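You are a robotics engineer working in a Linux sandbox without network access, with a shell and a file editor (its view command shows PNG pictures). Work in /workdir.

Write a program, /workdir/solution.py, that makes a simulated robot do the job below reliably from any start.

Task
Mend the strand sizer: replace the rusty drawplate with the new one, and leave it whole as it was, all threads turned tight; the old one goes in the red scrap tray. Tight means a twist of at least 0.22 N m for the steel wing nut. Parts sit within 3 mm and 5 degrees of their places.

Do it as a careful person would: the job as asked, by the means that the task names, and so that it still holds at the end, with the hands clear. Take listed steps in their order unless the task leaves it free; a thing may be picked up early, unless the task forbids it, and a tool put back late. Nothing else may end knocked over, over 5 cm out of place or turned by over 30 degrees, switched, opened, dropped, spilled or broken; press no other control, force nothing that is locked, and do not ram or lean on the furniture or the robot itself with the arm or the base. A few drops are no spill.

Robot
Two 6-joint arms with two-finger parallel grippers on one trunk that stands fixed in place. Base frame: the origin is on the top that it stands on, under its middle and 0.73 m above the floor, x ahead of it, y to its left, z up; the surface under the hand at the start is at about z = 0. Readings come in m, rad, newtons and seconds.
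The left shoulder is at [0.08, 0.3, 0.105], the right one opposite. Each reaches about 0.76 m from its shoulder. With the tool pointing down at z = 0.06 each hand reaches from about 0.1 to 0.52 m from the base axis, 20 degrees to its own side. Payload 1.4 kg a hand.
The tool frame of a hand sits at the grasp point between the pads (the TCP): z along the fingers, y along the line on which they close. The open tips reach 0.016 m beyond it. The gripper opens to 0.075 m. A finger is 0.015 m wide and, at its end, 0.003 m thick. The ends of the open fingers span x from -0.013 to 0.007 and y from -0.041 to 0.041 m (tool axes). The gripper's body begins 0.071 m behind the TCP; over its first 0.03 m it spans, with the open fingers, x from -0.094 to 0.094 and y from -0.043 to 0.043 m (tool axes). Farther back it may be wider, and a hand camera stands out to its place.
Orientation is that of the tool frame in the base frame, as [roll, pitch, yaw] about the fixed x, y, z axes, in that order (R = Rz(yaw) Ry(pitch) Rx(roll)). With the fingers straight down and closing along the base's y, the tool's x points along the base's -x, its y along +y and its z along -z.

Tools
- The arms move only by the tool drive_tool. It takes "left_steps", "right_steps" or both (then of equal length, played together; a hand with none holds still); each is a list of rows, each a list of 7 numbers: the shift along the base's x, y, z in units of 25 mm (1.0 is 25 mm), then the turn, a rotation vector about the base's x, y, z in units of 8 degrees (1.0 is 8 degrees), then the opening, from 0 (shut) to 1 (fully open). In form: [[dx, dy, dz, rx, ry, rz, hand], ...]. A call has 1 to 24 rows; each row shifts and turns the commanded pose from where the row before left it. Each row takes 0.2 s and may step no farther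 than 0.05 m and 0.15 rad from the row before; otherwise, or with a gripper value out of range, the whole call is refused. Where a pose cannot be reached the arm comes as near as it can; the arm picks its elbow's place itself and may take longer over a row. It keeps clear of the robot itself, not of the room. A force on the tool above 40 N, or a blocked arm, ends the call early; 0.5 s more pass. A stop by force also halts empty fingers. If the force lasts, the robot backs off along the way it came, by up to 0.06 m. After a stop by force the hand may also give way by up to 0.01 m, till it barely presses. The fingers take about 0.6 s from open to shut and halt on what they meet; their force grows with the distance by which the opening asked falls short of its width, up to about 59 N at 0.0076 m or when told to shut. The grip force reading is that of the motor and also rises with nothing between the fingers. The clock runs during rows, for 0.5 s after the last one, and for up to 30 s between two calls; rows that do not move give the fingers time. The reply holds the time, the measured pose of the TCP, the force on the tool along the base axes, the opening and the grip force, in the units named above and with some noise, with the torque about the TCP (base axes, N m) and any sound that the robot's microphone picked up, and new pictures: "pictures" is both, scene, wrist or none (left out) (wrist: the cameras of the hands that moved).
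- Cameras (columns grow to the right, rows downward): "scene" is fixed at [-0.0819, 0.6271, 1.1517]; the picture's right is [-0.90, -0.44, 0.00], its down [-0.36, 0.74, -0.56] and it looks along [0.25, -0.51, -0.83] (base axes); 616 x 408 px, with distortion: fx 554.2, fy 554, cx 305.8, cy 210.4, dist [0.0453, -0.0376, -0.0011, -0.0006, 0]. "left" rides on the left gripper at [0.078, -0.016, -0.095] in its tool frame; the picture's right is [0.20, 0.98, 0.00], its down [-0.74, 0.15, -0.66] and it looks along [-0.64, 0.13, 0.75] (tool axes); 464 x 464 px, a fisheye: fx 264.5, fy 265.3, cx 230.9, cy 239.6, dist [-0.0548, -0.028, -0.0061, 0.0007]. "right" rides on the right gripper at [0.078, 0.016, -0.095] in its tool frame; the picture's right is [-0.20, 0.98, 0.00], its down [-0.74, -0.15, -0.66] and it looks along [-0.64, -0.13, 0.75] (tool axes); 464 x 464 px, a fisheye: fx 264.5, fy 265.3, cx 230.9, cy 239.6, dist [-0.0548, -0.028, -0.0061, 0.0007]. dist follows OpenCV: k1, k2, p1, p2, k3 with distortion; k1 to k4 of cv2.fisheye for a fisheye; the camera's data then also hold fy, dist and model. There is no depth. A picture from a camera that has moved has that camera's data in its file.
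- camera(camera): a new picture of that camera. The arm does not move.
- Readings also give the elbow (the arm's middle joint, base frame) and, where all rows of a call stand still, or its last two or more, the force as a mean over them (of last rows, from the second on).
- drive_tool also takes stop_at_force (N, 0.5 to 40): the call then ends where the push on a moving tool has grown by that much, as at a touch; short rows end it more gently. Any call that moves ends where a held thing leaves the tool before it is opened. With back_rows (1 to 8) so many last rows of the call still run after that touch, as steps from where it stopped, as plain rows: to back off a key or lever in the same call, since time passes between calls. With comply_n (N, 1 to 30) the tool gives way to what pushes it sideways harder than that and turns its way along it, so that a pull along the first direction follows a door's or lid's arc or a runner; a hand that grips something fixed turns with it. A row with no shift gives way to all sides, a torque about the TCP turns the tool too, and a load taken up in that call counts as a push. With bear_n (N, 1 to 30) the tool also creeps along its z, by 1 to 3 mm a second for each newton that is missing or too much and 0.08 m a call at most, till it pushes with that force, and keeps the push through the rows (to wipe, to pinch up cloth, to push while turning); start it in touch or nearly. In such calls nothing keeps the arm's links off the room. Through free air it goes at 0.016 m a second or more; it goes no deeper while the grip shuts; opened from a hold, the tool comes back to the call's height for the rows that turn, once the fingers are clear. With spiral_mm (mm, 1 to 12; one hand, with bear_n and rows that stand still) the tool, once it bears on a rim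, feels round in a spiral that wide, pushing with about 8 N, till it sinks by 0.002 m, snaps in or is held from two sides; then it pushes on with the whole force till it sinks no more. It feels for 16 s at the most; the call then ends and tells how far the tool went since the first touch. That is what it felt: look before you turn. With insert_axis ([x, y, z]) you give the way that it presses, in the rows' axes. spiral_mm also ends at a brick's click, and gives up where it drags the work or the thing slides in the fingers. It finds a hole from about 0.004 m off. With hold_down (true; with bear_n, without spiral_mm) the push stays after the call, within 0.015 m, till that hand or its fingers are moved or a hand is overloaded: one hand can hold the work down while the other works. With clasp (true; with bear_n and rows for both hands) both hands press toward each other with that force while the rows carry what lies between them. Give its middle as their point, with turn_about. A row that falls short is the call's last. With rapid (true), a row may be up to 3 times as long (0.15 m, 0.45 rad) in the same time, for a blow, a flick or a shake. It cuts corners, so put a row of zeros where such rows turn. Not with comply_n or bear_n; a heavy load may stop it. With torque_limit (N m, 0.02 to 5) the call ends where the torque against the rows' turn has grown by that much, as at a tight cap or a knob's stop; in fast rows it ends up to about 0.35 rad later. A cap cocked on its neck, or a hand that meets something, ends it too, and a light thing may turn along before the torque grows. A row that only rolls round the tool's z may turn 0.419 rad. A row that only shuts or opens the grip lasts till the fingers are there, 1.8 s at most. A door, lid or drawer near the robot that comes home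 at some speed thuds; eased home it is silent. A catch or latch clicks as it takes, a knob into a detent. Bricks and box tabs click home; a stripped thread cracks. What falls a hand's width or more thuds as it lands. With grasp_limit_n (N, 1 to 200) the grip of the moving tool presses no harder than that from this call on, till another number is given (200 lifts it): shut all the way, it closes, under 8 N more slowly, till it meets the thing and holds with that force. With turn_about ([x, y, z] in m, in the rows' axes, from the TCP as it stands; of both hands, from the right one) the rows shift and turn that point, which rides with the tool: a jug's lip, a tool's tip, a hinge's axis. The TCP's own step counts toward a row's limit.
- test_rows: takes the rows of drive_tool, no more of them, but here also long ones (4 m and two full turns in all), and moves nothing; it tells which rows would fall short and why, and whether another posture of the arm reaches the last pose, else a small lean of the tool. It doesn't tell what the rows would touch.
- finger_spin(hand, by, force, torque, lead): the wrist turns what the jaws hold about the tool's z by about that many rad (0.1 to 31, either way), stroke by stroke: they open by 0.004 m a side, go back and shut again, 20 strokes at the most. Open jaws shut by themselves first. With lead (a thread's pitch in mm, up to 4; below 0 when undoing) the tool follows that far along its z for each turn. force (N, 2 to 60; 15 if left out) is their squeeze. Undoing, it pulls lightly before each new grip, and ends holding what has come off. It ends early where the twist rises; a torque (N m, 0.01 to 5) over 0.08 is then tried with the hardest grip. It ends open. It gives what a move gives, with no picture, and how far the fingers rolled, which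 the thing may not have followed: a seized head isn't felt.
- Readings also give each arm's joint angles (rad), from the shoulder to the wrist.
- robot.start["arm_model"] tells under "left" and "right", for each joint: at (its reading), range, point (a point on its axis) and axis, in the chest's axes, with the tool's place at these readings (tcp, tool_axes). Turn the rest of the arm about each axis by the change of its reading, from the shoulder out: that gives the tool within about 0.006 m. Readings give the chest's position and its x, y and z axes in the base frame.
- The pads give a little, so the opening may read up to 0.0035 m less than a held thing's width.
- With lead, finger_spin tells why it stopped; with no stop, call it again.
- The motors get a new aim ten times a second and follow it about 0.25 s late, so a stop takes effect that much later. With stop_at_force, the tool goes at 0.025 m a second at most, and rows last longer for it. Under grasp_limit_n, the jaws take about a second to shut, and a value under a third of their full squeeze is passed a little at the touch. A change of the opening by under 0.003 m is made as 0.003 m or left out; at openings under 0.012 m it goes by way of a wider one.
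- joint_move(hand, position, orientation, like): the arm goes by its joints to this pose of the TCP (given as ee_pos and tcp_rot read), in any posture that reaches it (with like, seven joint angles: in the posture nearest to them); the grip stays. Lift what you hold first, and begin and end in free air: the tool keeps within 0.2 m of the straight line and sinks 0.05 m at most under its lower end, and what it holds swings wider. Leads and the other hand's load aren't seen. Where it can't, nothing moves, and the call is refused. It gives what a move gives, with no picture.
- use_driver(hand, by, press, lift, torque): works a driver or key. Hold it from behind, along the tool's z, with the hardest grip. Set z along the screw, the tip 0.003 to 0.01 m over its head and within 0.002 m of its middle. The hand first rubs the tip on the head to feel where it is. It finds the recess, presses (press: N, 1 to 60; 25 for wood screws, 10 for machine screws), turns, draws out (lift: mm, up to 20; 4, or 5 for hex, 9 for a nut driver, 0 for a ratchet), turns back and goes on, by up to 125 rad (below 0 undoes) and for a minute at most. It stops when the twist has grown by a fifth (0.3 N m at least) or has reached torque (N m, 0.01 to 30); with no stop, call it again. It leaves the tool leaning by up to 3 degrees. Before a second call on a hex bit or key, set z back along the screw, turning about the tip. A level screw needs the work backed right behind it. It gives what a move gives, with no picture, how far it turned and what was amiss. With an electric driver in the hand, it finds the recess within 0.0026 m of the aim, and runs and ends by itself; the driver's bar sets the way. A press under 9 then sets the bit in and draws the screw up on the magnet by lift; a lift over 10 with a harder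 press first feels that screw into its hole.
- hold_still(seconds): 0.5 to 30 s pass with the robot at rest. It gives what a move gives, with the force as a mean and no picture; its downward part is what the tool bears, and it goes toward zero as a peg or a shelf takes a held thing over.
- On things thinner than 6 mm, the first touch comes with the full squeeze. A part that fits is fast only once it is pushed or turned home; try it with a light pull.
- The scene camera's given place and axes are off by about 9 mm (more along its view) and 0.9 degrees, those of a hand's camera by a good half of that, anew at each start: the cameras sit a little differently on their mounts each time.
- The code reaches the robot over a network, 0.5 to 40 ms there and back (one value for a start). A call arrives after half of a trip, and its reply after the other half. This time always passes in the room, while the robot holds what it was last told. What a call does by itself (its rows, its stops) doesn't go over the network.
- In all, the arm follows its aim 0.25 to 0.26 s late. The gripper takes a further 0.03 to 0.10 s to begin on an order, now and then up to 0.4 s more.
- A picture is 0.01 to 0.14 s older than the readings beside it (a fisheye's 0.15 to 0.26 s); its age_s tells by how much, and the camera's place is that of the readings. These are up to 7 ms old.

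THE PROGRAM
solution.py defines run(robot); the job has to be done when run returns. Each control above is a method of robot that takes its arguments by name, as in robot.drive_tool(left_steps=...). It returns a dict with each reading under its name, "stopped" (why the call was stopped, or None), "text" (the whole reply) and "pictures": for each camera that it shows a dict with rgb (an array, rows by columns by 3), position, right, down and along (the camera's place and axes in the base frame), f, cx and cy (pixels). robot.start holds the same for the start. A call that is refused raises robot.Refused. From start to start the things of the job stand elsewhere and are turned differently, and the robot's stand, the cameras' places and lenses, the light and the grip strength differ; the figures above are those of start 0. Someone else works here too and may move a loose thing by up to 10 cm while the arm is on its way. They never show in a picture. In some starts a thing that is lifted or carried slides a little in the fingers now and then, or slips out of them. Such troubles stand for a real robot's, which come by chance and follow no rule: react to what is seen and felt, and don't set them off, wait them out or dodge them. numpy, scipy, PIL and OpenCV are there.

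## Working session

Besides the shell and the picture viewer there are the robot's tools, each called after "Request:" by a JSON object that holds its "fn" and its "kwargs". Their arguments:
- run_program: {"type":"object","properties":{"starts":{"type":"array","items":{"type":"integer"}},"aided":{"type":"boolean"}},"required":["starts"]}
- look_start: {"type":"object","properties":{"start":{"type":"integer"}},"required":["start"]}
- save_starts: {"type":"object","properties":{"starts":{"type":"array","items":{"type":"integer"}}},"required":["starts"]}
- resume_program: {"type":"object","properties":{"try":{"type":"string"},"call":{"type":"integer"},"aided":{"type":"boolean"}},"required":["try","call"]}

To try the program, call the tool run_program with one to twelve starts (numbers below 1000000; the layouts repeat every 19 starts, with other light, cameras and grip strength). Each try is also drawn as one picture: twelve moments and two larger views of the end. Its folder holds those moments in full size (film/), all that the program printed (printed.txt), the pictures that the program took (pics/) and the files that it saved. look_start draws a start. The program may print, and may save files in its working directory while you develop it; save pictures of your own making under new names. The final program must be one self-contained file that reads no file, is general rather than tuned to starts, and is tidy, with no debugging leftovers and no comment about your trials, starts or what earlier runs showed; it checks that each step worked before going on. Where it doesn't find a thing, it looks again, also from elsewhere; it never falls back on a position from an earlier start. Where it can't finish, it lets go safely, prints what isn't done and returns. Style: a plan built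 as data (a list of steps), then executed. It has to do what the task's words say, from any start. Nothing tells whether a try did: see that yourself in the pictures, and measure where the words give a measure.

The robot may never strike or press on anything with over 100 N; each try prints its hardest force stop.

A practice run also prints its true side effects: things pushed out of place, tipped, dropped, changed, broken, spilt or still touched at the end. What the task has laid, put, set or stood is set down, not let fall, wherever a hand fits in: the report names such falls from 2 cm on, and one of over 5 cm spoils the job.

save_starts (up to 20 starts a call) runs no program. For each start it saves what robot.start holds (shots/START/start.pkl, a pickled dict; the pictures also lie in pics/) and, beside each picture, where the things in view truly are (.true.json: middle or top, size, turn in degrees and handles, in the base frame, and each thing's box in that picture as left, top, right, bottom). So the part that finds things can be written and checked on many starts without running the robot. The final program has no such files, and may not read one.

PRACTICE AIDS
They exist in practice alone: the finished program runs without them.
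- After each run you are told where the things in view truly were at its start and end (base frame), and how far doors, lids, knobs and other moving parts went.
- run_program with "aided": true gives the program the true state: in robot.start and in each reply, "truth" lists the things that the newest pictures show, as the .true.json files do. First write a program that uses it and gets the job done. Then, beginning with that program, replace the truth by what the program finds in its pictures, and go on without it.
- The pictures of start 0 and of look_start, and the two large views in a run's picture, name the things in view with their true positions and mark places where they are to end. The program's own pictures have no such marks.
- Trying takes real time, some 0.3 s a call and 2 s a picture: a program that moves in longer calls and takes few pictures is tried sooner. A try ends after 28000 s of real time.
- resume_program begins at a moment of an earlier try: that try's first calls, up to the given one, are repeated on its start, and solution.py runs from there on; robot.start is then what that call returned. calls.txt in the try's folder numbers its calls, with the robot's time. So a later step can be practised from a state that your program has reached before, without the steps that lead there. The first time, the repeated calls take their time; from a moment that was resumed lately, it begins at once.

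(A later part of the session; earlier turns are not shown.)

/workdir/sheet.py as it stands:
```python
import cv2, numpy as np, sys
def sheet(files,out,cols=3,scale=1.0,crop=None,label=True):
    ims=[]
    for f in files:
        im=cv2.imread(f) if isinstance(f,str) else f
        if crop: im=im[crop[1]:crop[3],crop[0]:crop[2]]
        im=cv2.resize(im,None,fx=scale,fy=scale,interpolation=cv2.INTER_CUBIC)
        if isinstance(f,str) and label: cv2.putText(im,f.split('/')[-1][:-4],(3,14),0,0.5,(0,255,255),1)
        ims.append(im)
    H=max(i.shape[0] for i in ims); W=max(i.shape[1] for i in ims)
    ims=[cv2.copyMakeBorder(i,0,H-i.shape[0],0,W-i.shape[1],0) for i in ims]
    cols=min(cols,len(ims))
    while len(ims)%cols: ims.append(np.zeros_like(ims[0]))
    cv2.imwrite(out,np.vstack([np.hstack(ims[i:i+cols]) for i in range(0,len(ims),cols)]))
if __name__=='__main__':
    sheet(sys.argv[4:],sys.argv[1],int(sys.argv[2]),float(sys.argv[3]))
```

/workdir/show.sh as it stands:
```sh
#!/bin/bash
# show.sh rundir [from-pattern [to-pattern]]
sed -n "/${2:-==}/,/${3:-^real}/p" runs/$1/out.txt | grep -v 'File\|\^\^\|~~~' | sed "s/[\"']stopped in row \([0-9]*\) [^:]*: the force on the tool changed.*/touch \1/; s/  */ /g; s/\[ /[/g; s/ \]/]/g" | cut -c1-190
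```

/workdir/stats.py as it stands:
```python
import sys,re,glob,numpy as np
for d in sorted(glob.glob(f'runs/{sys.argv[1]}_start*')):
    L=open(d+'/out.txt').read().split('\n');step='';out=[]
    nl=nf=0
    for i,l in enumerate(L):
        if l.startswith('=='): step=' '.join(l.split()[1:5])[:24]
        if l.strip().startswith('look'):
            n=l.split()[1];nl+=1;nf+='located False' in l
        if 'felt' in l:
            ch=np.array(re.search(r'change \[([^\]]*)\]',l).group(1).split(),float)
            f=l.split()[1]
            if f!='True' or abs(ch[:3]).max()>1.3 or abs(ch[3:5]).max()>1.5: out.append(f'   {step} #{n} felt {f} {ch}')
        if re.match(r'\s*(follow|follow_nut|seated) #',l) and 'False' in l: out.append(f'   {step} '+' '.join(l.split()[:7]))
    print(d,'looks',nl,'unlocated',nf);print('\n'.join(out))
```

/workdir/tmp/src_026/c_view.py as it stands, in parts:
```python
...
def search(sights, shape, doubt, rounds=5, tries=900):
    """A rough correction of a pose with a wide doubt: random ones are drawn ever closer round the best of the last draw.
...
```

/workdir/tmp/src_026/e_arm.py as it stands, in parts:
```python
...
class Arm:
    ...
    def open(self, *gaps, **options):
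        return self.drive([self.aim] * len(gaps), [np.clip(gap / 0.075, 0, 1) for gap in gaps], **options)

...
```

```bash
cd /workdir; cat solution.py; python3 stats.py 027 2>&1 | tail -40; ./show.sh 027_start113 "== 11" | head -150
```

```text
import sys,os; sys.path.insert(0,'/workdir'); sys.path.insert(0,'/workdir/tmp')
import dev
def run(robot):
    dev.run_steps(robot,0,99)
   7 put_on new plate #272 felt (81, [0. 0. 0. 0. 0. 0.]
   7 put_on new plate #274 felt (153, [0. 0. 0. 0. 0. 0.]
   7 put_on new plate #276 felt (157, [0. 0. 0. 0. 0. 0.]
   8 put_on clamp bar follow #294 t=518.3 clamp bar False [-100.33
   10 put_on left collar #381 felt 1 [ 0.56 -2.06 -1.23  0.13  0.03 -6.07]
runs/027_start131 looks 78 unlocated 11
   2 unscrew left wing #148 felt 1 [-2.36  0.58 -0.16  0.53 -2.25 -8.63]
   6 scrap rusty plate #240 felt (0, [ 1.17  2.11 -0.06 -0.05 -0.45 -0.11]
   6 scrap rusty plate #242 felt (96, [0. 0. 0. 0. 0. 0.]
   6 scrap rusty plate #244 felt (93, [0. 0. 0. 0. 0. 0.]
   6 scrap rusty plate #248 felt (91, [0. 0. 0. 0. 0. 0.]
   7 put_on new plate #269 felt (0, [-0.14  0.35 -0.17 -0.1   0.33 -0.06]
   7 put_on new plate #271 felt (159, [0. 0. 0. 0. 0. 0.]
   7 put_on new plate #275 felt (101, [0. 0. 0. 0. 0. 0.]
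   7 put_on new plate #277 felt (157, [0. 0. 0. 0. 0. 0.]
   7 put_on new plate #280 felt (171, [0. 0. 0. 0. 0. 0.]
runs/027_start132 looks 76 unlocated 10
   3 take_off left collar #167 felt 1 [ 0.42 -1.75  0.25  0.15  0.14 -0.8 ]
   6 scrap rusty plate #233 felt (0, [ 0.06  0.53 -0.15 -0.15 -0.21 -0.48]
   6 scrap rusty plate #235 felt (92, [0. 0. 0. 0. 0. 0.]
   6 scrap rusty plate #237 felt (101, [0. 0. 0. 0. 0. 0.]
   6 scrap rusty plate #241 felt (98, [0. 0. 0. 0. 0. 0.]
   7 put_on new plate #262 felt (0, [ 0.4   0.69 -0.08 -0.04  0.33  0.2 ]
   7 put_on new plate #264 felt (163, [0. 0. 0. 0. 0. 0.]
   7 put_on new plate #268 felt (84, [0. 0. 0. 0. 0. 0.]
   7 put_on new plate #270 felt (158, [0. 0. 0. 0. 0. 0.]
   7 put_on new plate #272 felt (147, [0. 0. 0. 0. 0. 0.]
   12 screw_on right wing #462 felt 1 [ 0.03 -0.69  0.36  0.26  1.68 -0.98]
runs/027_start133 looks 76 unlocated 10
   2 unscrew left wing follow_nut #96 t=183.5 left wing nut False
   2 unscrew left wing #148 felt 2 [-1.5   0.03 -0.69  0.36 -1.62  1.06]
   6 scrap rusty plate #236 felt (0, [ 0.52  2.11 -0.07  0.08 -0.36 -0.49]
   6 scrap rusty plate #238 felt (78, [0. 0. 0. 0. 0. 0.]
   6 scrap rusty plate #240 felt (79, [0. 0. 0. 0. 0. 0.]
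   6 scrap rusty plate #244 felt (86, [0. 0. 0. 0. 0. 0.]
   7 put_on new plate #265 felt (0, [ 0.79  0.27 -0.1  -0.13 -0.07  0.11]
   7 put_on new plate #267 felt (115, [0. 0. 0. 0. 0. 0.]
   7 put_on new plate #271 felt (73, [ 0.06  0.62 -2.59  0.11 -0.05 -0.01]
   7 put_on new plate #274 felt (129, [0. 0. 0. 0. 0. 0.]
   7 put_on new plate #276 felt (129, [0. 0. 0. 0. 0. 0.]
== 11 screw_on left wing nut call 382 t=605.5 real 1712
 choose #382 t=605.5 left wing nut left [0. 0. 19.5] w 19/40 makeshift 0.00 lean 0 roll -52
 go #385 t=610.5 tool [99.62 102.9 51.46] roll -52 lag [-0.3 0.9 0.5] F [-0.9 0.1 1.8] Tz 0.03 gap 42.6
 look 387 left tool [99.22 103.1 51.85] located True jump [-0.1 0.01 0.68 -0. 0. 0.05]
 follow #387 t=611.8 left wing nut True [100.35 100.81 -2.71 0. -0. 93.9]
 settle #388 t=616.0 miss 1.1 tool [100.09 99.96 45.22] roll -50 lag [-0.9 0.2 -0.2] F [-2.09 1.91 0.2] Tz 0.00 gap 39.6
 look 390 left tool [100.3 99.18 19.59] located True jump [0.22 0.23 -0.31 0.02 -0.01 -0.05]
 follow #390 t=617.6 left wing nut True [100.04 100.07 -2.35 -0. -0. 93.96]
 settle #391 t=619.0 miss 0.9 tool [100.73 99.67 17.26] roll -49 lag [-0.5 -2.1 1.1] F [0.69 -2.6 1.] Tz -0.00 gap 39.6
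 grip #392 t=620.1 tool [101.4 99.78 16.63] roll -49 lag [0.2 -2. 0.5] F [2.09 -1.11 2.2] Tz -0.04 gap 17.8
 look 394 left tool [101.17 100.9 39.89] located True jump [0.05 0.02 -0.24 0.01 -0.01 0.01]
 felt 1 held [0.21 -0.58 19.14] change [-0.17 -0.82 -0.16 0.08 -0.37 4.22] at [100.49 101.16 20.75 0.94 -0.13 98.29]
 truth [(' wing nut', 101, 103, 35, -87.0, 0)]
 lift #394 t=621.7 tool [101.17 100.9 39.89] roll -49 lag [-0.1 -0.9 -2.1] F [-0.1 0.6 -0.2] Tz -0.04 gap 17.8
 go #396 t=631.9 tool [0.9 72.34 153.66] roll 90 lag [1. -1.1 -0.6] F [1. -0.91 0.6] Tz 0.00 gap 17.8
 look 397 left tool [1.33 72.3 154.18] located True jump [0.44 -0.03 0.52 -0.02 -0.23 -0.35]
 felt True held [0.23 -0.69 19.16] change [0.03 0.11 -0.02 -0.08 -0.07 -0.93] at [1.6 71.72 135.01 -0.3 -0.07 -137.8]
 truth [(' wing nut', 0, 70, 149, 38.0, 1)]
 settle #398 t=633.4 miss 0.9 tool [-1.11 74.36 151.39] roll 89 lag [0.3 -1.3 -0.3] F [0.9 -0.5 0.3] Tz -0.03 gap 17.8
 look 399 left tool [-0.89 74.28 151.59] located True jump [0.23 -0.08 0.21 -0.03 -0.04 0.16]
 felt True held [0.19 -0.76 19.16] change [-0.04 0.07 -0. -0.04 -0.01 -0.04] at [-0.56 73.63 132.43 -0.43 -0.18 -137.66]
 truth [(' wing nut', -3, 72, 147, 38.0, 1)]
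 settle #401 t=635.5 miss 0.4 tool [-0.22 74.42 148.38] roll 89 lag [0.2 -0.7 0.3] F [-0.99 1.41 -0.4] Tz -0.01 gap 17.8
 lower #403 t=637.6 above -0.6 tool [-0.23 74.82 139.57] roll 90 lag [0.4 -0.6 1.9] F [1.59 -1.51 5.9] Tz -0.05 gap 17.8
 ! 404 [touch 4
 lower #404 t=638.9 above 3.0 tool [-1.21 74.11 139.67] roll 90 lag [0. 0. 0.] F [-0.69 1.5 0.4] Tz 0.03 gap 17.8
 stroke #406 t=642.2 None z 116.9 tool [1.65 75.1 139.45] roll -90 lag [1.9 1. 3.2] F [-1.9 0.21 9.3] Tz 0.04 gap 17.8
Trouble: the fingers did not close on the left wing nut
 go #412 t=649.6 tool [0.67 74.8 164.14] roll 93 lag [0.7 0.8 -1.2] F [1.89 -1.21 2.4] Tz -0.02 gap 29.4
 look 414 left tool [1.14 74.92 164.87] located True jump [-0. -0.18 0.23 -0.02 -0.04 0.2]
 truth [(' wing nut', 156, 133, 12, 58.0, 0), ('ss collar', -1, 74, 103, -80.0, 0)]
 settle #414 t=650.5 miss 1.7 tool [1.14 74.92 164.87] roll 93 lag [1.2 1.1 -0.7] F [0.9 -0.5 0.9] Tz -0.01 gap 64.4
 look 416 left tool [-0.62 74.59 137.5] located True jump [-0.01 -0.05 0.37 -0.02 -0.03 0.04]
 follow_nut #416 t=653.1 left wing nut False [0. 74. 116.88 -0. -0. 42.99]
 settle #418 t=655.9 miss 0.7 tool [0.1 73.71 135.88] roll 93 lag [0.3 1.3 -1.2] F [-0.39 1.5 -1.9] Tz -0.02 gap 64.4
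Trouble: the left wing nut is not on its stud
 go #423 t=667.5 tool [-5.22 56.43 162.9] roll -58 lag [1.6 1.2 -1.9] F [-0.4 -0.4 0.3] Tz 0.03 gap 27.1
 look 425 left tool [-6.04 57.16 163.13] located True jump [-0.12 1.14 -0.45 0.19 0.12 0.31]
 go #426 t=671.5 tool [13.09 58.67 164.33] roll -0 lag [0.2 0.2 -0.8] F [-0.79 1.5 -1.3] Tz -0.02 gap 74.9
 look 427 left tool [12.17 58.09 164.16] located True jump [-0.92 -0.58 -0.17 -0. 0.05 -0.39]
 go #428 t=674.2 tool [21.19 78.15 165.13] roll 57 lag [0.9 0.8 -0.1] F [1.59 -1.81 1.1] Tz -0.01 gap 74.9
 look 429 left tool [20.88 77.55 164.99] located True jump [-0.32 -0.6 -0.13 0. -0.13 -0.63]
 identify #429 t=674.2 left wing nut near [0. 74. 117.5] False merit 0.00 None
 go #431 t=682.0 tool [-6.13 58.25 129.18] roll -57 lag [0.8 3. -0.3] F [-1.39 1.91 -0.3] Tz -0.01 gap 74.9
 look 432 left tool [-5.6 58.95 129.85] located True jump [0.53 0.71 0.67 -0.03 -0.05 0.3]
 go #433 t=684.7 tool [13.58 58.81 128.79] roll -0 lag [0.7 0.3 -0.5] F [-1.89 1.61 -0.7] Tz 0.02 gap 74.9
 look 434 left tool [13.03 58.02 127.9] located True jump [-0.55 -0.78 -0.88 -0.01 0.02 -0.29]
 go #435 t=687.3 tool [20.37 78.45 128.24] roll 57 lag [0.1 1. -1.6] F [0.3 -0.7 -0.6] Tz -0.01 gap 74.9
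 look 436 left tool [19.44 77.88 128.2] located True jump [-0.93 -0.56 -0.04 -0. -0.01 -0.62]
 oddities #436 t=687.3 view 432 278@[156. 125. 0.] 107@[-239. 4. 0.] 80@[56. 74. 0.]
 oddities #436 t=687.3 view 434 215@[154. 128. 0.]
 oddities #436 t=687.3 view 436 234@[156. 132. 0.] 64@[16. 166. 0.]
 go #438 t=695.1 tool [-76.34 196.63 183.99] roll -45 lag [1.1 1.4 -1.1] F [1.3 -0.21 0.9] Tz 0.00 gap 74.9
 look 439 left tool [-75.03 197.74 183.82] located True jump [1.31 1.11 -0.17 0.01 -0.18 0.91]
 go #440 t=697.2 tool [-75.36 196.66 183.86] roll 24 lag [1.6 1.4 -1.2] F [-0.2 0.8 -0.4] Tz -0.01 gap 74.9
 look 441 left tool [-76.73 195.88 183.69] located True jump [-1.37 -0.78 -0.17 -0.11 0.12 -1.09]
 go #442 t=699.6 tool [-74.6 195.81 183.34] roll 90 lag [1.4 1. -1.8] F [-0.6 -0.8 -0.6] Tz -0.02 gap 74.9
 look 443 left tool [-76.65 194.95 182.79] located True jump [-2.04 -0.86 -0.55 -0.07 0.2 -0.98]
 oddities #443 t=699.6 view 439 233@[154. 124. 0.] 192@[-41. 263. 20.] 128@[-341. 92. 0.]
 oddities #443 t=699.6 view 441 374@[-41. 259. 14.] 225@[153. 128. 0.]
 oddities #443 t=699.6 view 443 279@[149. 132. 0.]
 go #445 t=707.3 tool [-38.45 241.12 84.44] roll -55 lag [0.3 2.2 0.3] F [0.4 0.2 0.7] Tz -0.02 gap 74.9
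 look 446 left tool [-36.44 239.32 85.63] located True jump [2.02 -1.81 1.2 -0.45 -0.49 0.]
 go #447 t=710.1 tool [-22.51 252.26 82.83] roll -0 lag [0.2 0.7 -0.8] F [0. 0.7 0.9] Tz -0.01 gap 74.9
 look 448 left tool [-23.16 252.68 82.43] located True jump [-0.65 0.42 -0.4 0.11 0.14 -0.12]
 go #449 t=712.8 tool [-23.77 272.16 82.87] roll 55 lag [1.2 1.4 -1.1] F [0.99 -1.41 1.3] Tz -0.02 gap 74.9
 look 450 left tool [-23.77 272.16 82.87] located False jump [0. 0. 0. 0. 0. -0.]
 oddities #450 t=712.8 view 446 110@[-38. 329. 22.] 90@[-41. 261. 21.]
 oddities #450 t=712.8 view 448 387@[-41. 261. 15.] 102@[-40. 330. 15.] 74@[-41. 214. 12.]
 oddities #450 t=712.8 view 450 132@[148. 135. 0.] 127@[-41. 258. 14.]
 identify #450 t=712.8 left wing nut near [-40.91 261.22 0.] False merit 0.00 None
 go #452 t=729.5 tool [-20.2 370.83 164.56] roll 0 lag [0.1 0.5 -0.5] F [-1.9 -0.19 -0.8] Tz -0.01 gap 74.9
 go #454 t=734.7 tool [-72.89 -118.18 184.18] roll 45 lag [2. -0.2 -0.9] F [1.31 1.19 -0.1] Tz 0.01 gap 42.9
 look 455 right tool [-73.27 -118.87 184.22] located True jump [-0.38 -0.69 0.04 -0.18 0.06 -0.08]
 go #456 t=737.1 tool [-73.87 -118.51 184.] roll -25 lag [1. -0.4 -1.1] F [2.01 0.99 -0.] Tz 0.03 gap 42.9
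 look 457 right tool [-74.17 -118.03 184.18] located True jump [-0.3 0.48 0.17 0.11 0.01 0.26]
 go #458 t=739.3 tool [-73.03 -118.78 183.95] roll -90 lag [1.7 -0.7 -1.1] F [0.8 0.5 -1.] Tz 0.01 gap 42.9
 look 459 right tool [-73.81 -117.87 184.83] located True jump [-0.78 0.91 0.88 0.09 -0.22 1.63]
 oddities #459 t=739.3 view 455 270@[-340. -7. 0.] 141@[-344. -93. 0.] 92@[-285. -15. 0.]
 oddities #459 t=739.3 view 457 
 oddities #459 t=739.3 view 459 228@[151. 122. 0.] 142@[-340. -225. 0.]
 go #462 t=750.4 tool [-355.26 -203.51 68.62] roll -54 lag [1.4 -0.9 -0.5] F [-0.1 0. 0.4] Tz -0.01 gap 42.9
 look 464 right tool [-354.32 -203.25 68.64] located True jump [0.44 -0.13 -0.1 -0.02 -0.13 -0.09]
 go #466 t=755.6 tool [-369.98 -216.78 178.68] roll -0 lag [1.1 -0.3 -0.9] F [0.71 1. -0.9] Tz -0.01 gap 74.9
 look 467 right tool [-369.99 -216.78 178.68] located False jump [-0.01 -0. 0.01 0. 0. 0.]
 oddities #467 t=755.6 view 464 101@[-343. -110. 0.]
 oddities #467 t=755.6 view 467 202@[-343. 23. 0.] 198@[-349. -355. 0.] 99@[-340. -404. 0.]
 go #471 t=769.1 tool [19.95 -98.22 164.38] roll -56 lag [1.4 -0.7 -0.7] F [0.81 1.2 0.7] Tz 0.00 gap 74.9
 look 472 right tool [20.32 -97.92 165.53] located True jump [0.37 0.3 1.15 0.2 -0.15 -0.16]
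 go #473 t=771.9 tool [17. -78.72 164.45] roll -0 lag [1.4 -0.9 -0.2] F [-0.81 -1.8 -0.6] Tz -0.01 gap 74.9
 look 474 right tool [17.25 -79.2 163.94] located True jump [0.26 -0.47 -0.51 -0.09 -0. -0.49]
 go #475 t=774.5 tool [-1.06 -70.74 164.47] roll 57 lag [1.7 -0.9 -0.5] F [-0.7 0. -0.2] Tz -0.01 gap 74.9
 look 476 right tool [-0.9 -71.39 164.21] located True jump [0.16 -0.66 -0.26 -0.03 -0.02 -0.68]
 oddities #476 t=774.5 view 472 312@[152. 126. 0.]
 oddities #476 t=774.5 view 474 85@[156. 117. 0.]
 oddities #476 t=774.5 view 476 133@[-21. -125. 0.] 86@[-289. -16. 0.]
 go #477 t=783.1 tool [-18.44 -294.66 163.44] roll 0 lag [1.5 -0.3 -1.7] F [0.7 0.4 0.8] Tz 0.04 gap 74.9
 go #479 t=790.2 tool [-5.18 71.76 163.46] roll -57 lag [1.2 0.6 -1.5] F [1.39 -2.51 1.8] Tz 0.04 gap 74.9
 look 480 left tool [-5.65 72.63 163.58] located True jump [-0.47 0.87 0.12 0.12 0.06 0.52]
 go #481 t=793.1 tool [13.73 75.84 164.17] roll -1 lag [0.3 0.7 -0.8] F [-0.11 -1.2 -0.5] Tz -0.02 gap 74.9
 look 482 left tool [13.43 75.58 163.8] located True jump [-0.3 -0.26 -0.36 0.04 0.01 -0.3]
 go #483 t=796.0 tool [20.94 94.8 163.62] roll 57 lag [1.1 0.9 -1.6] F [-0.6 0.9 -0.9] Tz -0.01 gap 74.9
 look 484 left tool [21.48 94.69 164.02] located True jump [0.54 -0.11 0.4 -0.08 -0.12 0.18]
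 oddities #484 t=796.0 view 480 345@[157. 126. 0.] 92@[-234. 11. 0.]
 oddities #484 t=796.0 view 482 314@[155. 127. 0.]
 oddities #484 t=796.0 view 484 321@[156. 128. 0.]
 go #485 t=801.5 tool [-19.11 371.19 163.99] roll 0 lag [1.2 0.9 -0.9] F [1.2 0.69 -0.1] Tz 0.01 gap 74.9
 go #486 t=804.3 tool [118.43 -100.65 165.07] roll -57 lag [1.5 -0.1 -0.] F [-2.51 -1.09 -1.2] Tz 0.03 gap 74.9
 look 487 right tool [117.01 -101.45 164.97] located True jump [-1.42 -0.8 -0.1 -0.14 0.26 0.24]
 go #488 t=806.9 tool [118.46 -81.05 164.35] roll -1 lag [0.9 -0.8 -0.8] F [-2.2 -0.69 -2.2] Tz -0.04 gap 74.9
 look 489 right tool [118.68 -81.28 164.41] located True jump [0.22 -0.23 0.05 0.06 0.01 -0.52]
 go #490 t=809.6 tool [102.47 -70.27 163.54] roll 57 lag [1.7 -0.7 -1.5] F [0.4 -0. 1.3] Tz 0.00 gap 74.9
 look 491 right tool [102.95 -70.38 163.72] located True jump [0.48 -0.12 0.18 0.04 -0.09 -0.15]
 oddities #491 t=809.6 view 487 163@[155. 117. 0.] 120@[45. -101. 0.] 73@[51. -32. 0.]
 oddities #491 t=809.6 view 489 392@[154. 132. 0.] 108@[44. -102. 0.]
 oddities #491 t=809.6 view 491 395@[154. 136. 0.] 187@[39. -112. 0.] 132@[-19. -124. 0.]
 go #493 t=817.9 tool [58.68 -123.63 71.24] roll -56 lag [1.8 -1.7 1.7] F [0.41 1.1 0.6] Tz 0.02 gap 74.9
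 look 494 right tool [58.78 -122.5 72.81] located True jump [0.1 1.13 1.57 0.24 -0.35 0.08]
 go #496 t=821.6 tool [58.29 -101.28 119.11] roll -0 lag [1.8 0.6 0.] F [-1.2 0.21 0.4] Tz -0.03 gap 74.9
 look 497 right tool [58.78 -102.37 118.85] located True jump [0.49 -1.09 -0.26 -0.02 -0.03 -0.47]
 go #499 t=825.3 tool [40.43 -91.95 157.38] roll 57 lag [1.4 -0.9 -1.9] F [-0.8 -0.7 0.] Tz 0.01 gap 74.9
 look 500 right tool [40.44 -92.76 157.18] located True jump [0.02 -0.81 -0.19 -0.13 0.03 -0.32]
 oddities #500 t=825.3 view 494 
 oddities #500 t=825.3 view 497 124@[-21. -122. 0.] 69@[30. -119. 0.]
 oddities #500 t=825.3 view 500 305@[152. 132. 0.] 129@[-21. -122. 0.]
 identify #500 t=825.3 left wing nut near [29.64 -118.73 22.] False merit 0.00 None
 go #502 t=840.3 tool [-18.65 -293.52 164.41] roll 0 lag [1.7 -0.1 -0.6] F [1.1 -0.31 1.2] Tz 0.04 gap 74.9
 go #503 t=844.9 tool [98.54 70.28 165.07] roll -57 lag [1.3 0.1 0.2] F [-1.79 2.51 -2.6] Tz 0.00 gap 74.9
 look 504 left tool [98.25 70.88 165.48] located True jump [-0.3 0.59 0.41 0.03 0.04 0.17]
 go #506 t=848.8 tool [116.48 78.31 193.77] roll -0 lag [0.7 0.6 -1.2] F [-2.29 1.51 -1.9] Tz -0.02 gap 74.9
 look 507 left tool [115.64 78.55 193.77] located True jump [-0.84 0.23 -0. 0.1 0.09 -0.22]
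 oddities #507 t=848.8 view 504 447@[157. 125. 0.] 128@[50. 71. 0.] 74@[70. 175. 0.]
 oddities #507 t=848.8 view 507 403@[157. 128. 0.]
 go #509 t=855.9 tool [-19.14 370.56 164.39] roll 0 lag [1.1 0.3 -0.6] F [-0.8 0.7 -0.3] Tz 0.00 gap 74.9
 oddities #510 t=855.9 view 510 2548@[53. 326. 1.] 1600@[-3. 332. 1.] 1520@[188. 348. 0.]
 go #512 t=860.6 tool [64.61 308.96 70.01] roll -56 lag [1.8 1. -0.6] F [1.89 -1.01 1.2] Tz 0.02 gap 74.9
 look 513 left tool [64.61 308.96 70.01] located False jump [-0. -0. -0. -0. -0. 0.]
 go #514 t=863.3 tool [74.43 325.49 69.3] roll -0 lag [1.3 0.6 -1.4] F [-1.4 0.21 -0.5] Tz -0.01 gap 74.9
 look 515 left tool [74.43 325.49 69.3] located False jump [0. -0. -0. 0. 0. 0.]
 go #516 t=866.0 tool [64.73 345.42 70.04] roll 56 lag [0.9 2.8 -0.7] F [-1.1 -0.19 -0.7] Tz -0.01 gap 74.9
 look 517 left tool [64.73 345.42 70.04] located False jump [0. 0. 0. -0. 0. -0.]
 oddities #517 t=866.0 view 513 
 oddities #517 t=866.0 view 515 
 oddities #517 t=866.0 view 517 
 go #518 t=872.9 tool [7.49 315.46 69.88] roll -55 lag [1.2 0.9 -0.8] F [1. -0.91 0.6] Tz 0.00 gap 74.9
 look 519 left tool [7.49 315.46 69.88] located False jump [-0. -0. -0. -0. -0. -0.]
 go #520 t=875.5 tool [17.48 333.03 69.2] roll -0 lag [0.8 1.3 -1.5] F [0.7 -0.4 0.1] Tz -0.03 gap 74.9
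 look 521 left tool [17.48 333.03 69.19] located False jump [0. -0. -0. 0. 0. 0.]
 go #522 t=878.1 tool [7.66 350.07 69.74] roll 55 lag [0.6 0.8 -1.] F [2.2 0.79 0.5] Tz -0.05 gap 74.9
 look 523 left tool [7.66 350.07 69.74] located False jump [0. -0. 0. -0. 0. -0.]
```

```bash
cd /workdir; python3 - <<'E'
import glob,re
for f in sorted(glob.glob('runs/02[357]_start*/out.txt')):
    L=open(f).read().split('\n');step=None;last=[];out=[]
    for i,l in enumerate(L):
        if l.startswith('=='): step=l;first=True;last=[]
        if step and 'screw_on' in step:
            m=re.search(r'lower #\d+ .* above (\S+) tool \[\s*(\S+)\s+(\S+)\s+(\S+?)\s*\].* F \[\s*\S+\s+\S+\s+(\S+?)\s*\]',l)
            if m: last.append(f'{m[1]}/{float(m[4]):.1f}/F{float(m[5]):.0f}')
            m=re.search(r'stroke #\d+ .* z (\S+) tool \[\s*(\S+)\s+(\S+)\s+(\S+?)\s*\].* F \[\s*\S+\s+\S+\s+(\S+?)\s*\]',l)
            if m and first: out.append(' '.join(last)+f' -> {float(m[4]):.1f}/F{float(m[5]):.0f}');first=False
    print(f.split('/')[1],' | '.join(out))
E
```

```text
023_start76 
023_start77 -1.5/138.6/F1 0.2/136.8/F-1 -> 137.3/F2 | -2.2/138.7/F0 -0.0/137.3/F2 -> 136.6/F-0
023_start78 
023_start79 
023_start80 4.8/144.9/F-1 -2.3/137.8/F-2 1.1/137.7/F-1 -> 137.0/F0 | 3.5/143.7/F0 4.5/144.8/F-0 3.3/22.6/F0 -1.6/138.5/F4 0.9/137.5/F-1 -> 136.8/F2
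023_start81 
023_start82 
023_start83 -2.0/139.8/F-4 1.5/139.8/F-3 -> 138.7/F6 | -2.2/139.3/F-0 -0.4/137.6/F1 -> 137.1/F1
023_start84 
023_start85 -1.5/139.5/F4 1.9/139.4/F0 -> 138.4/F2 | -3.1/137.4/F2 -0.1/137.0/F-2 -> 137.3/F3
023_start86 
023_start87 -1.5/138.3/F1 2.0/138.2/F-2 -> 136.8/F4 | -2.4/138.9/F0 -0.2/137.6/F0 -> 136.4/F-0
025_start100 -2.6/137.0/F-4 0.9/136.9/F-2 -> 136.9/F4 | 3.9/144.3/F-1 -2.0/138.5/F0 1.2/138.1/F-2 -> 137.4/F6
025_start101 -2.4/138.2/F-2 0.9/137.9/F-0 -> 137.9/F5 | -2.7/137.1/F-1 0.7/137.0/F-2 -> 136.4/F2
025_start102 -0.9/140.3/F1 -0.2/137.5/F-1 -> 137.1/F4 | -1.4/139.4/F0 0.4/137.6/F-0 -> 137.4/F4
025_start103 -1.6/139.0/F0 -1.1/136.1/F-2 -> 136.5/F2 | -1.8/138.7/F3 1.7/138.7/F1 -> 136.5/F3
025_start104 
025_start105 3.1/21.5/F4 -2.0/138.6/F1 -2.3/134.7/F-2 -> 135.8/F-0 | -1.5/139.0/F0 0.8/137.8/F-2 -> 136.9/F1
025_start106 
025_start107 -1.9/138.8/F1 -0.6/136.6/F-2 -> 137.0/F3 | -2.6/137.6/F0 -0.5/136.2/F-1 -> 135.5/F0
025_start108 -2.4/137.7/F1 -0.2/136.4/F0 -> 136.2/F4 | -0.4/140.6/F-0 0.9/138.3/F-0 -> 137.5/F8
025_start109 -3.2/137.1/F1 -1.2/135.7/F-1 -> 136.0/F-1 | -2.2/138.0/F4 1.3/137.9/F0 -> 137.3/F6
025_start110 -1.6/138.7/F3 1.6/138.3/F-3 -> 137.3/F6 | -0.6/140.1/F0 -0.5/136.7/F0 -> 136.0/F-1
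025_start111 -0.9/141.3/F2 1.0/139.6/F-1 -> 138.9/F5 | 5.3/145.0/F2 -1.3/138.4/F5 2.0/138.2/F-0 -> 137.1/F2
027_start113 -0.6/139.6/F6 3.0/139.7/F0 -> 139.4/F9
027_start120 -1.2/139.4/F2 -3.4/133.7/F7 -> 134.9/F-0 | -2.1/137.5/F0 0.3/136.4/F-1 -> 136.1/F-7
027_start121 -1.6/139.5/F1 -0.2/137.4/F0 -> 136.7/F4 | 4.9/145.9/F-0 -1.5/139.5/F3 1.8/139.3/F-0 -> 138.7/F6
027_start122 -2.0/139.4/F-0 -0.2/137.7/F-2 -> 137.6/F6 | -0.9/139.3/F0 1.5/138.2/F-1 -> 137.5/F6
027_start126 -1.2/138.8/F0 1.2/137.7/F-1 -> 137.8/F5 | -1.0/139.4/F0 1.2/138.1/F-1 -> 137.7/F8
027_start127 -1.5/139.1/F0 0.3/137.4/F1 -> 136.5/F4 | -1.1/139.7/F0 0.5/137.8/F1 -> 137.1/F2
027_start128 -1.1/140.1/F-0 0.8/138.6/F-2 -> 137.9/F6 | -2.0/138.3/F0 0.6/137.5/F-1 -> 136.6/F7
027_start129 -2.5/138.4/F2 0.9/138.2/F-1 -> 136.8/F6 | -1.0/139.4/F3 2.5/139.4/F0 -> 138.0/F7
027_start130 -1.4/138.4/F-0 -0.9/135.4/F-0 -> 135.8/F1 | -1.3/139.3/F-0 1.5/138.6/F1 -> 136.9/F3
027_start131 -1.9/138.6/F4 1.3/138.3/F-1 -> 137.9/F3 | 5.6/146.0/F-0 -0.6/139.7/F3 3.0/139.8/F-0 -> 138.0/F4
027_start132 -1.8/138.6/F1 1.4/138.3/F-2 -> 138.1/F5 | -1.7/138.2/F4 1.7/138.1/F-1 -> 137.2/F3
027_start133 -1.5/140.4/F-0 0.1/138.6/F-1 -> 138.3/F6 | -1.4/137.9/F-1 0.6/136.4/F-1 -> 136.0/F-1
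```

```bash
cd /workdir; grep -H "^Trouble" runs/027_start*/out.txt | sort | uniq -c | sort -k2 | head -40; ./show.sh 027_start113 "== 2" "== 3" | grep -v stroke | tail -22; python3 sheet.py tmp/s.png 4 0.5 runs/027_start113/v0394.jpg runs/027_start113/v0397.jpg runs/027_start113/v0399.jpg runs/027_start113/v0414.jpg runs/027_start113/v0432.jpg runs/027_start113/v0436.jpg runs/027_start113/v0491.jpg runs/027_start113/v0504.jpg
```

```text
      1 runs/027_start113/out.txt:Trouble: the fingers did not close on the left wing nut
      1 runs/027_start113/out.txt:Trouble: the left wing nut is not on its stud
      6 runs/027_start113/out.txt:Trouble: the left wing nut is nowhere to be seen
      1 runs/027_start113/out.txt:Trouble: the right collar has slipped out of the fingers
      1 runs/027_start122/out.txt:Trouble: the right collar has slipped out of the fingers
      1 runs/027_start128/out.txt:Trouble: the clamp bar is not where it was
      1 runs/027_start130/out.txt:Trouble: the clamp bar is not where it was
 comes_off #140 t=263.7 False tool [-1.49 73.9 136.3] roll 90 lag [-1.5 -0.1 0.1] F [1.99 -2.31 0.3] Tz -0.00 gap 17.2
 grip #142 t=267.6 tool [-0.06 74.28 136.96] roll -90 lag [-0.1 0.3 0.7] F [-2.09 2.11 0.2] Tz -0.04 gap 17.2
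 comes_off #144 t=270.8 True tool [-0.27 73.73 143.18] roll 90 lag [-0.3 -0.3 -0.7] F [-0.19 1. -0.2] Tz 0.01 gap 17.2
 look 146 left tool [1.01 72.09 157.01] located True jump [0.3 -0.73 0.91 -0.16 -0.26 0.14]
 felt True held [-0.78 0.16 19.8] change [-0.27 -0.22 0.06 0.1 -0.04 -10.63] at [1.56 72.57 137.2 0.59 -0.75 -159.08]
 truth [(' wing nut', 3, 73, 149, 22.0, 0)]
 lift #146 t=271.8 tool [1.01 72.09 157.01] roll 91 lag [0.7 -1.2 0.6] F [-0.59 1. -1.3] Tz -0.02 gap 17.2
 choose #146 t=271.8 clamp bar right [0. 0. 19.5] w 34/55 makeshift 0.00 lean 0 roll 40
 parking #146 t=271.8 clamp bar [-110. -0. 0. 0. 0. 0.]
 parking #146 t=271.8 left wing nut [100. 100. 0. 0. 0. 90.]
 go #148 t=281.2 tool [99.58 101.22 50.74] roll -34 lag [0.2 0.5 1.] F [1.6 0.09 0.4] Tz -0.02 gap 17.2
 look 149 left tool [100.41 101.67 52.41] located True jump [0.83 0.45 1.67 0.03 -0.05 0.05]
 felt True held [-1.24 0.13 19.76] change [-0.44 -0.12 0.04 0.01 -0.05 0.3] at [100.99 100.62 32.65 0.02 0.05 90.65]
 truth [(' wing nut', 101, 101, 42, -89.0, 0)]
 settle #150 t=283.0 miss 0.8 tool [100.05 100.83 34.32] roll -34 lag [0.8 0.3 0.7] F [0.1 0.4 1.2] Tz 0.02 gap 17.2
 ! 152 [touch 5
 lower #152 t=285.5 above 2.4 tool [98.84 101.1 22.17] roll -35 lag [0. 0. 0.] F [-0.99 1.31 -0.5] Tz -0.02 gap 17.2
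 release #155 t=288.5 tool [99.65 100.7 48.88] roll -35 lag [0.7 -0.4 -1.8] F [0.4 0.7 -1.5] Tz -0.03 gap 40.3
 look 156 left tool [101.18 102.2 47.68] located True jump [1.54 1.5 -1.2 0.2 -0.2 0.04]
 truth [(' wing nut', 100, 102, 12, -87.0, 0)]
 follow #156 t=288.5 left wing nut True [100.21 101.78 2.18 0. 0. 91.42]
== 3 take_off left collar call 156 t=288.5 real 862
```

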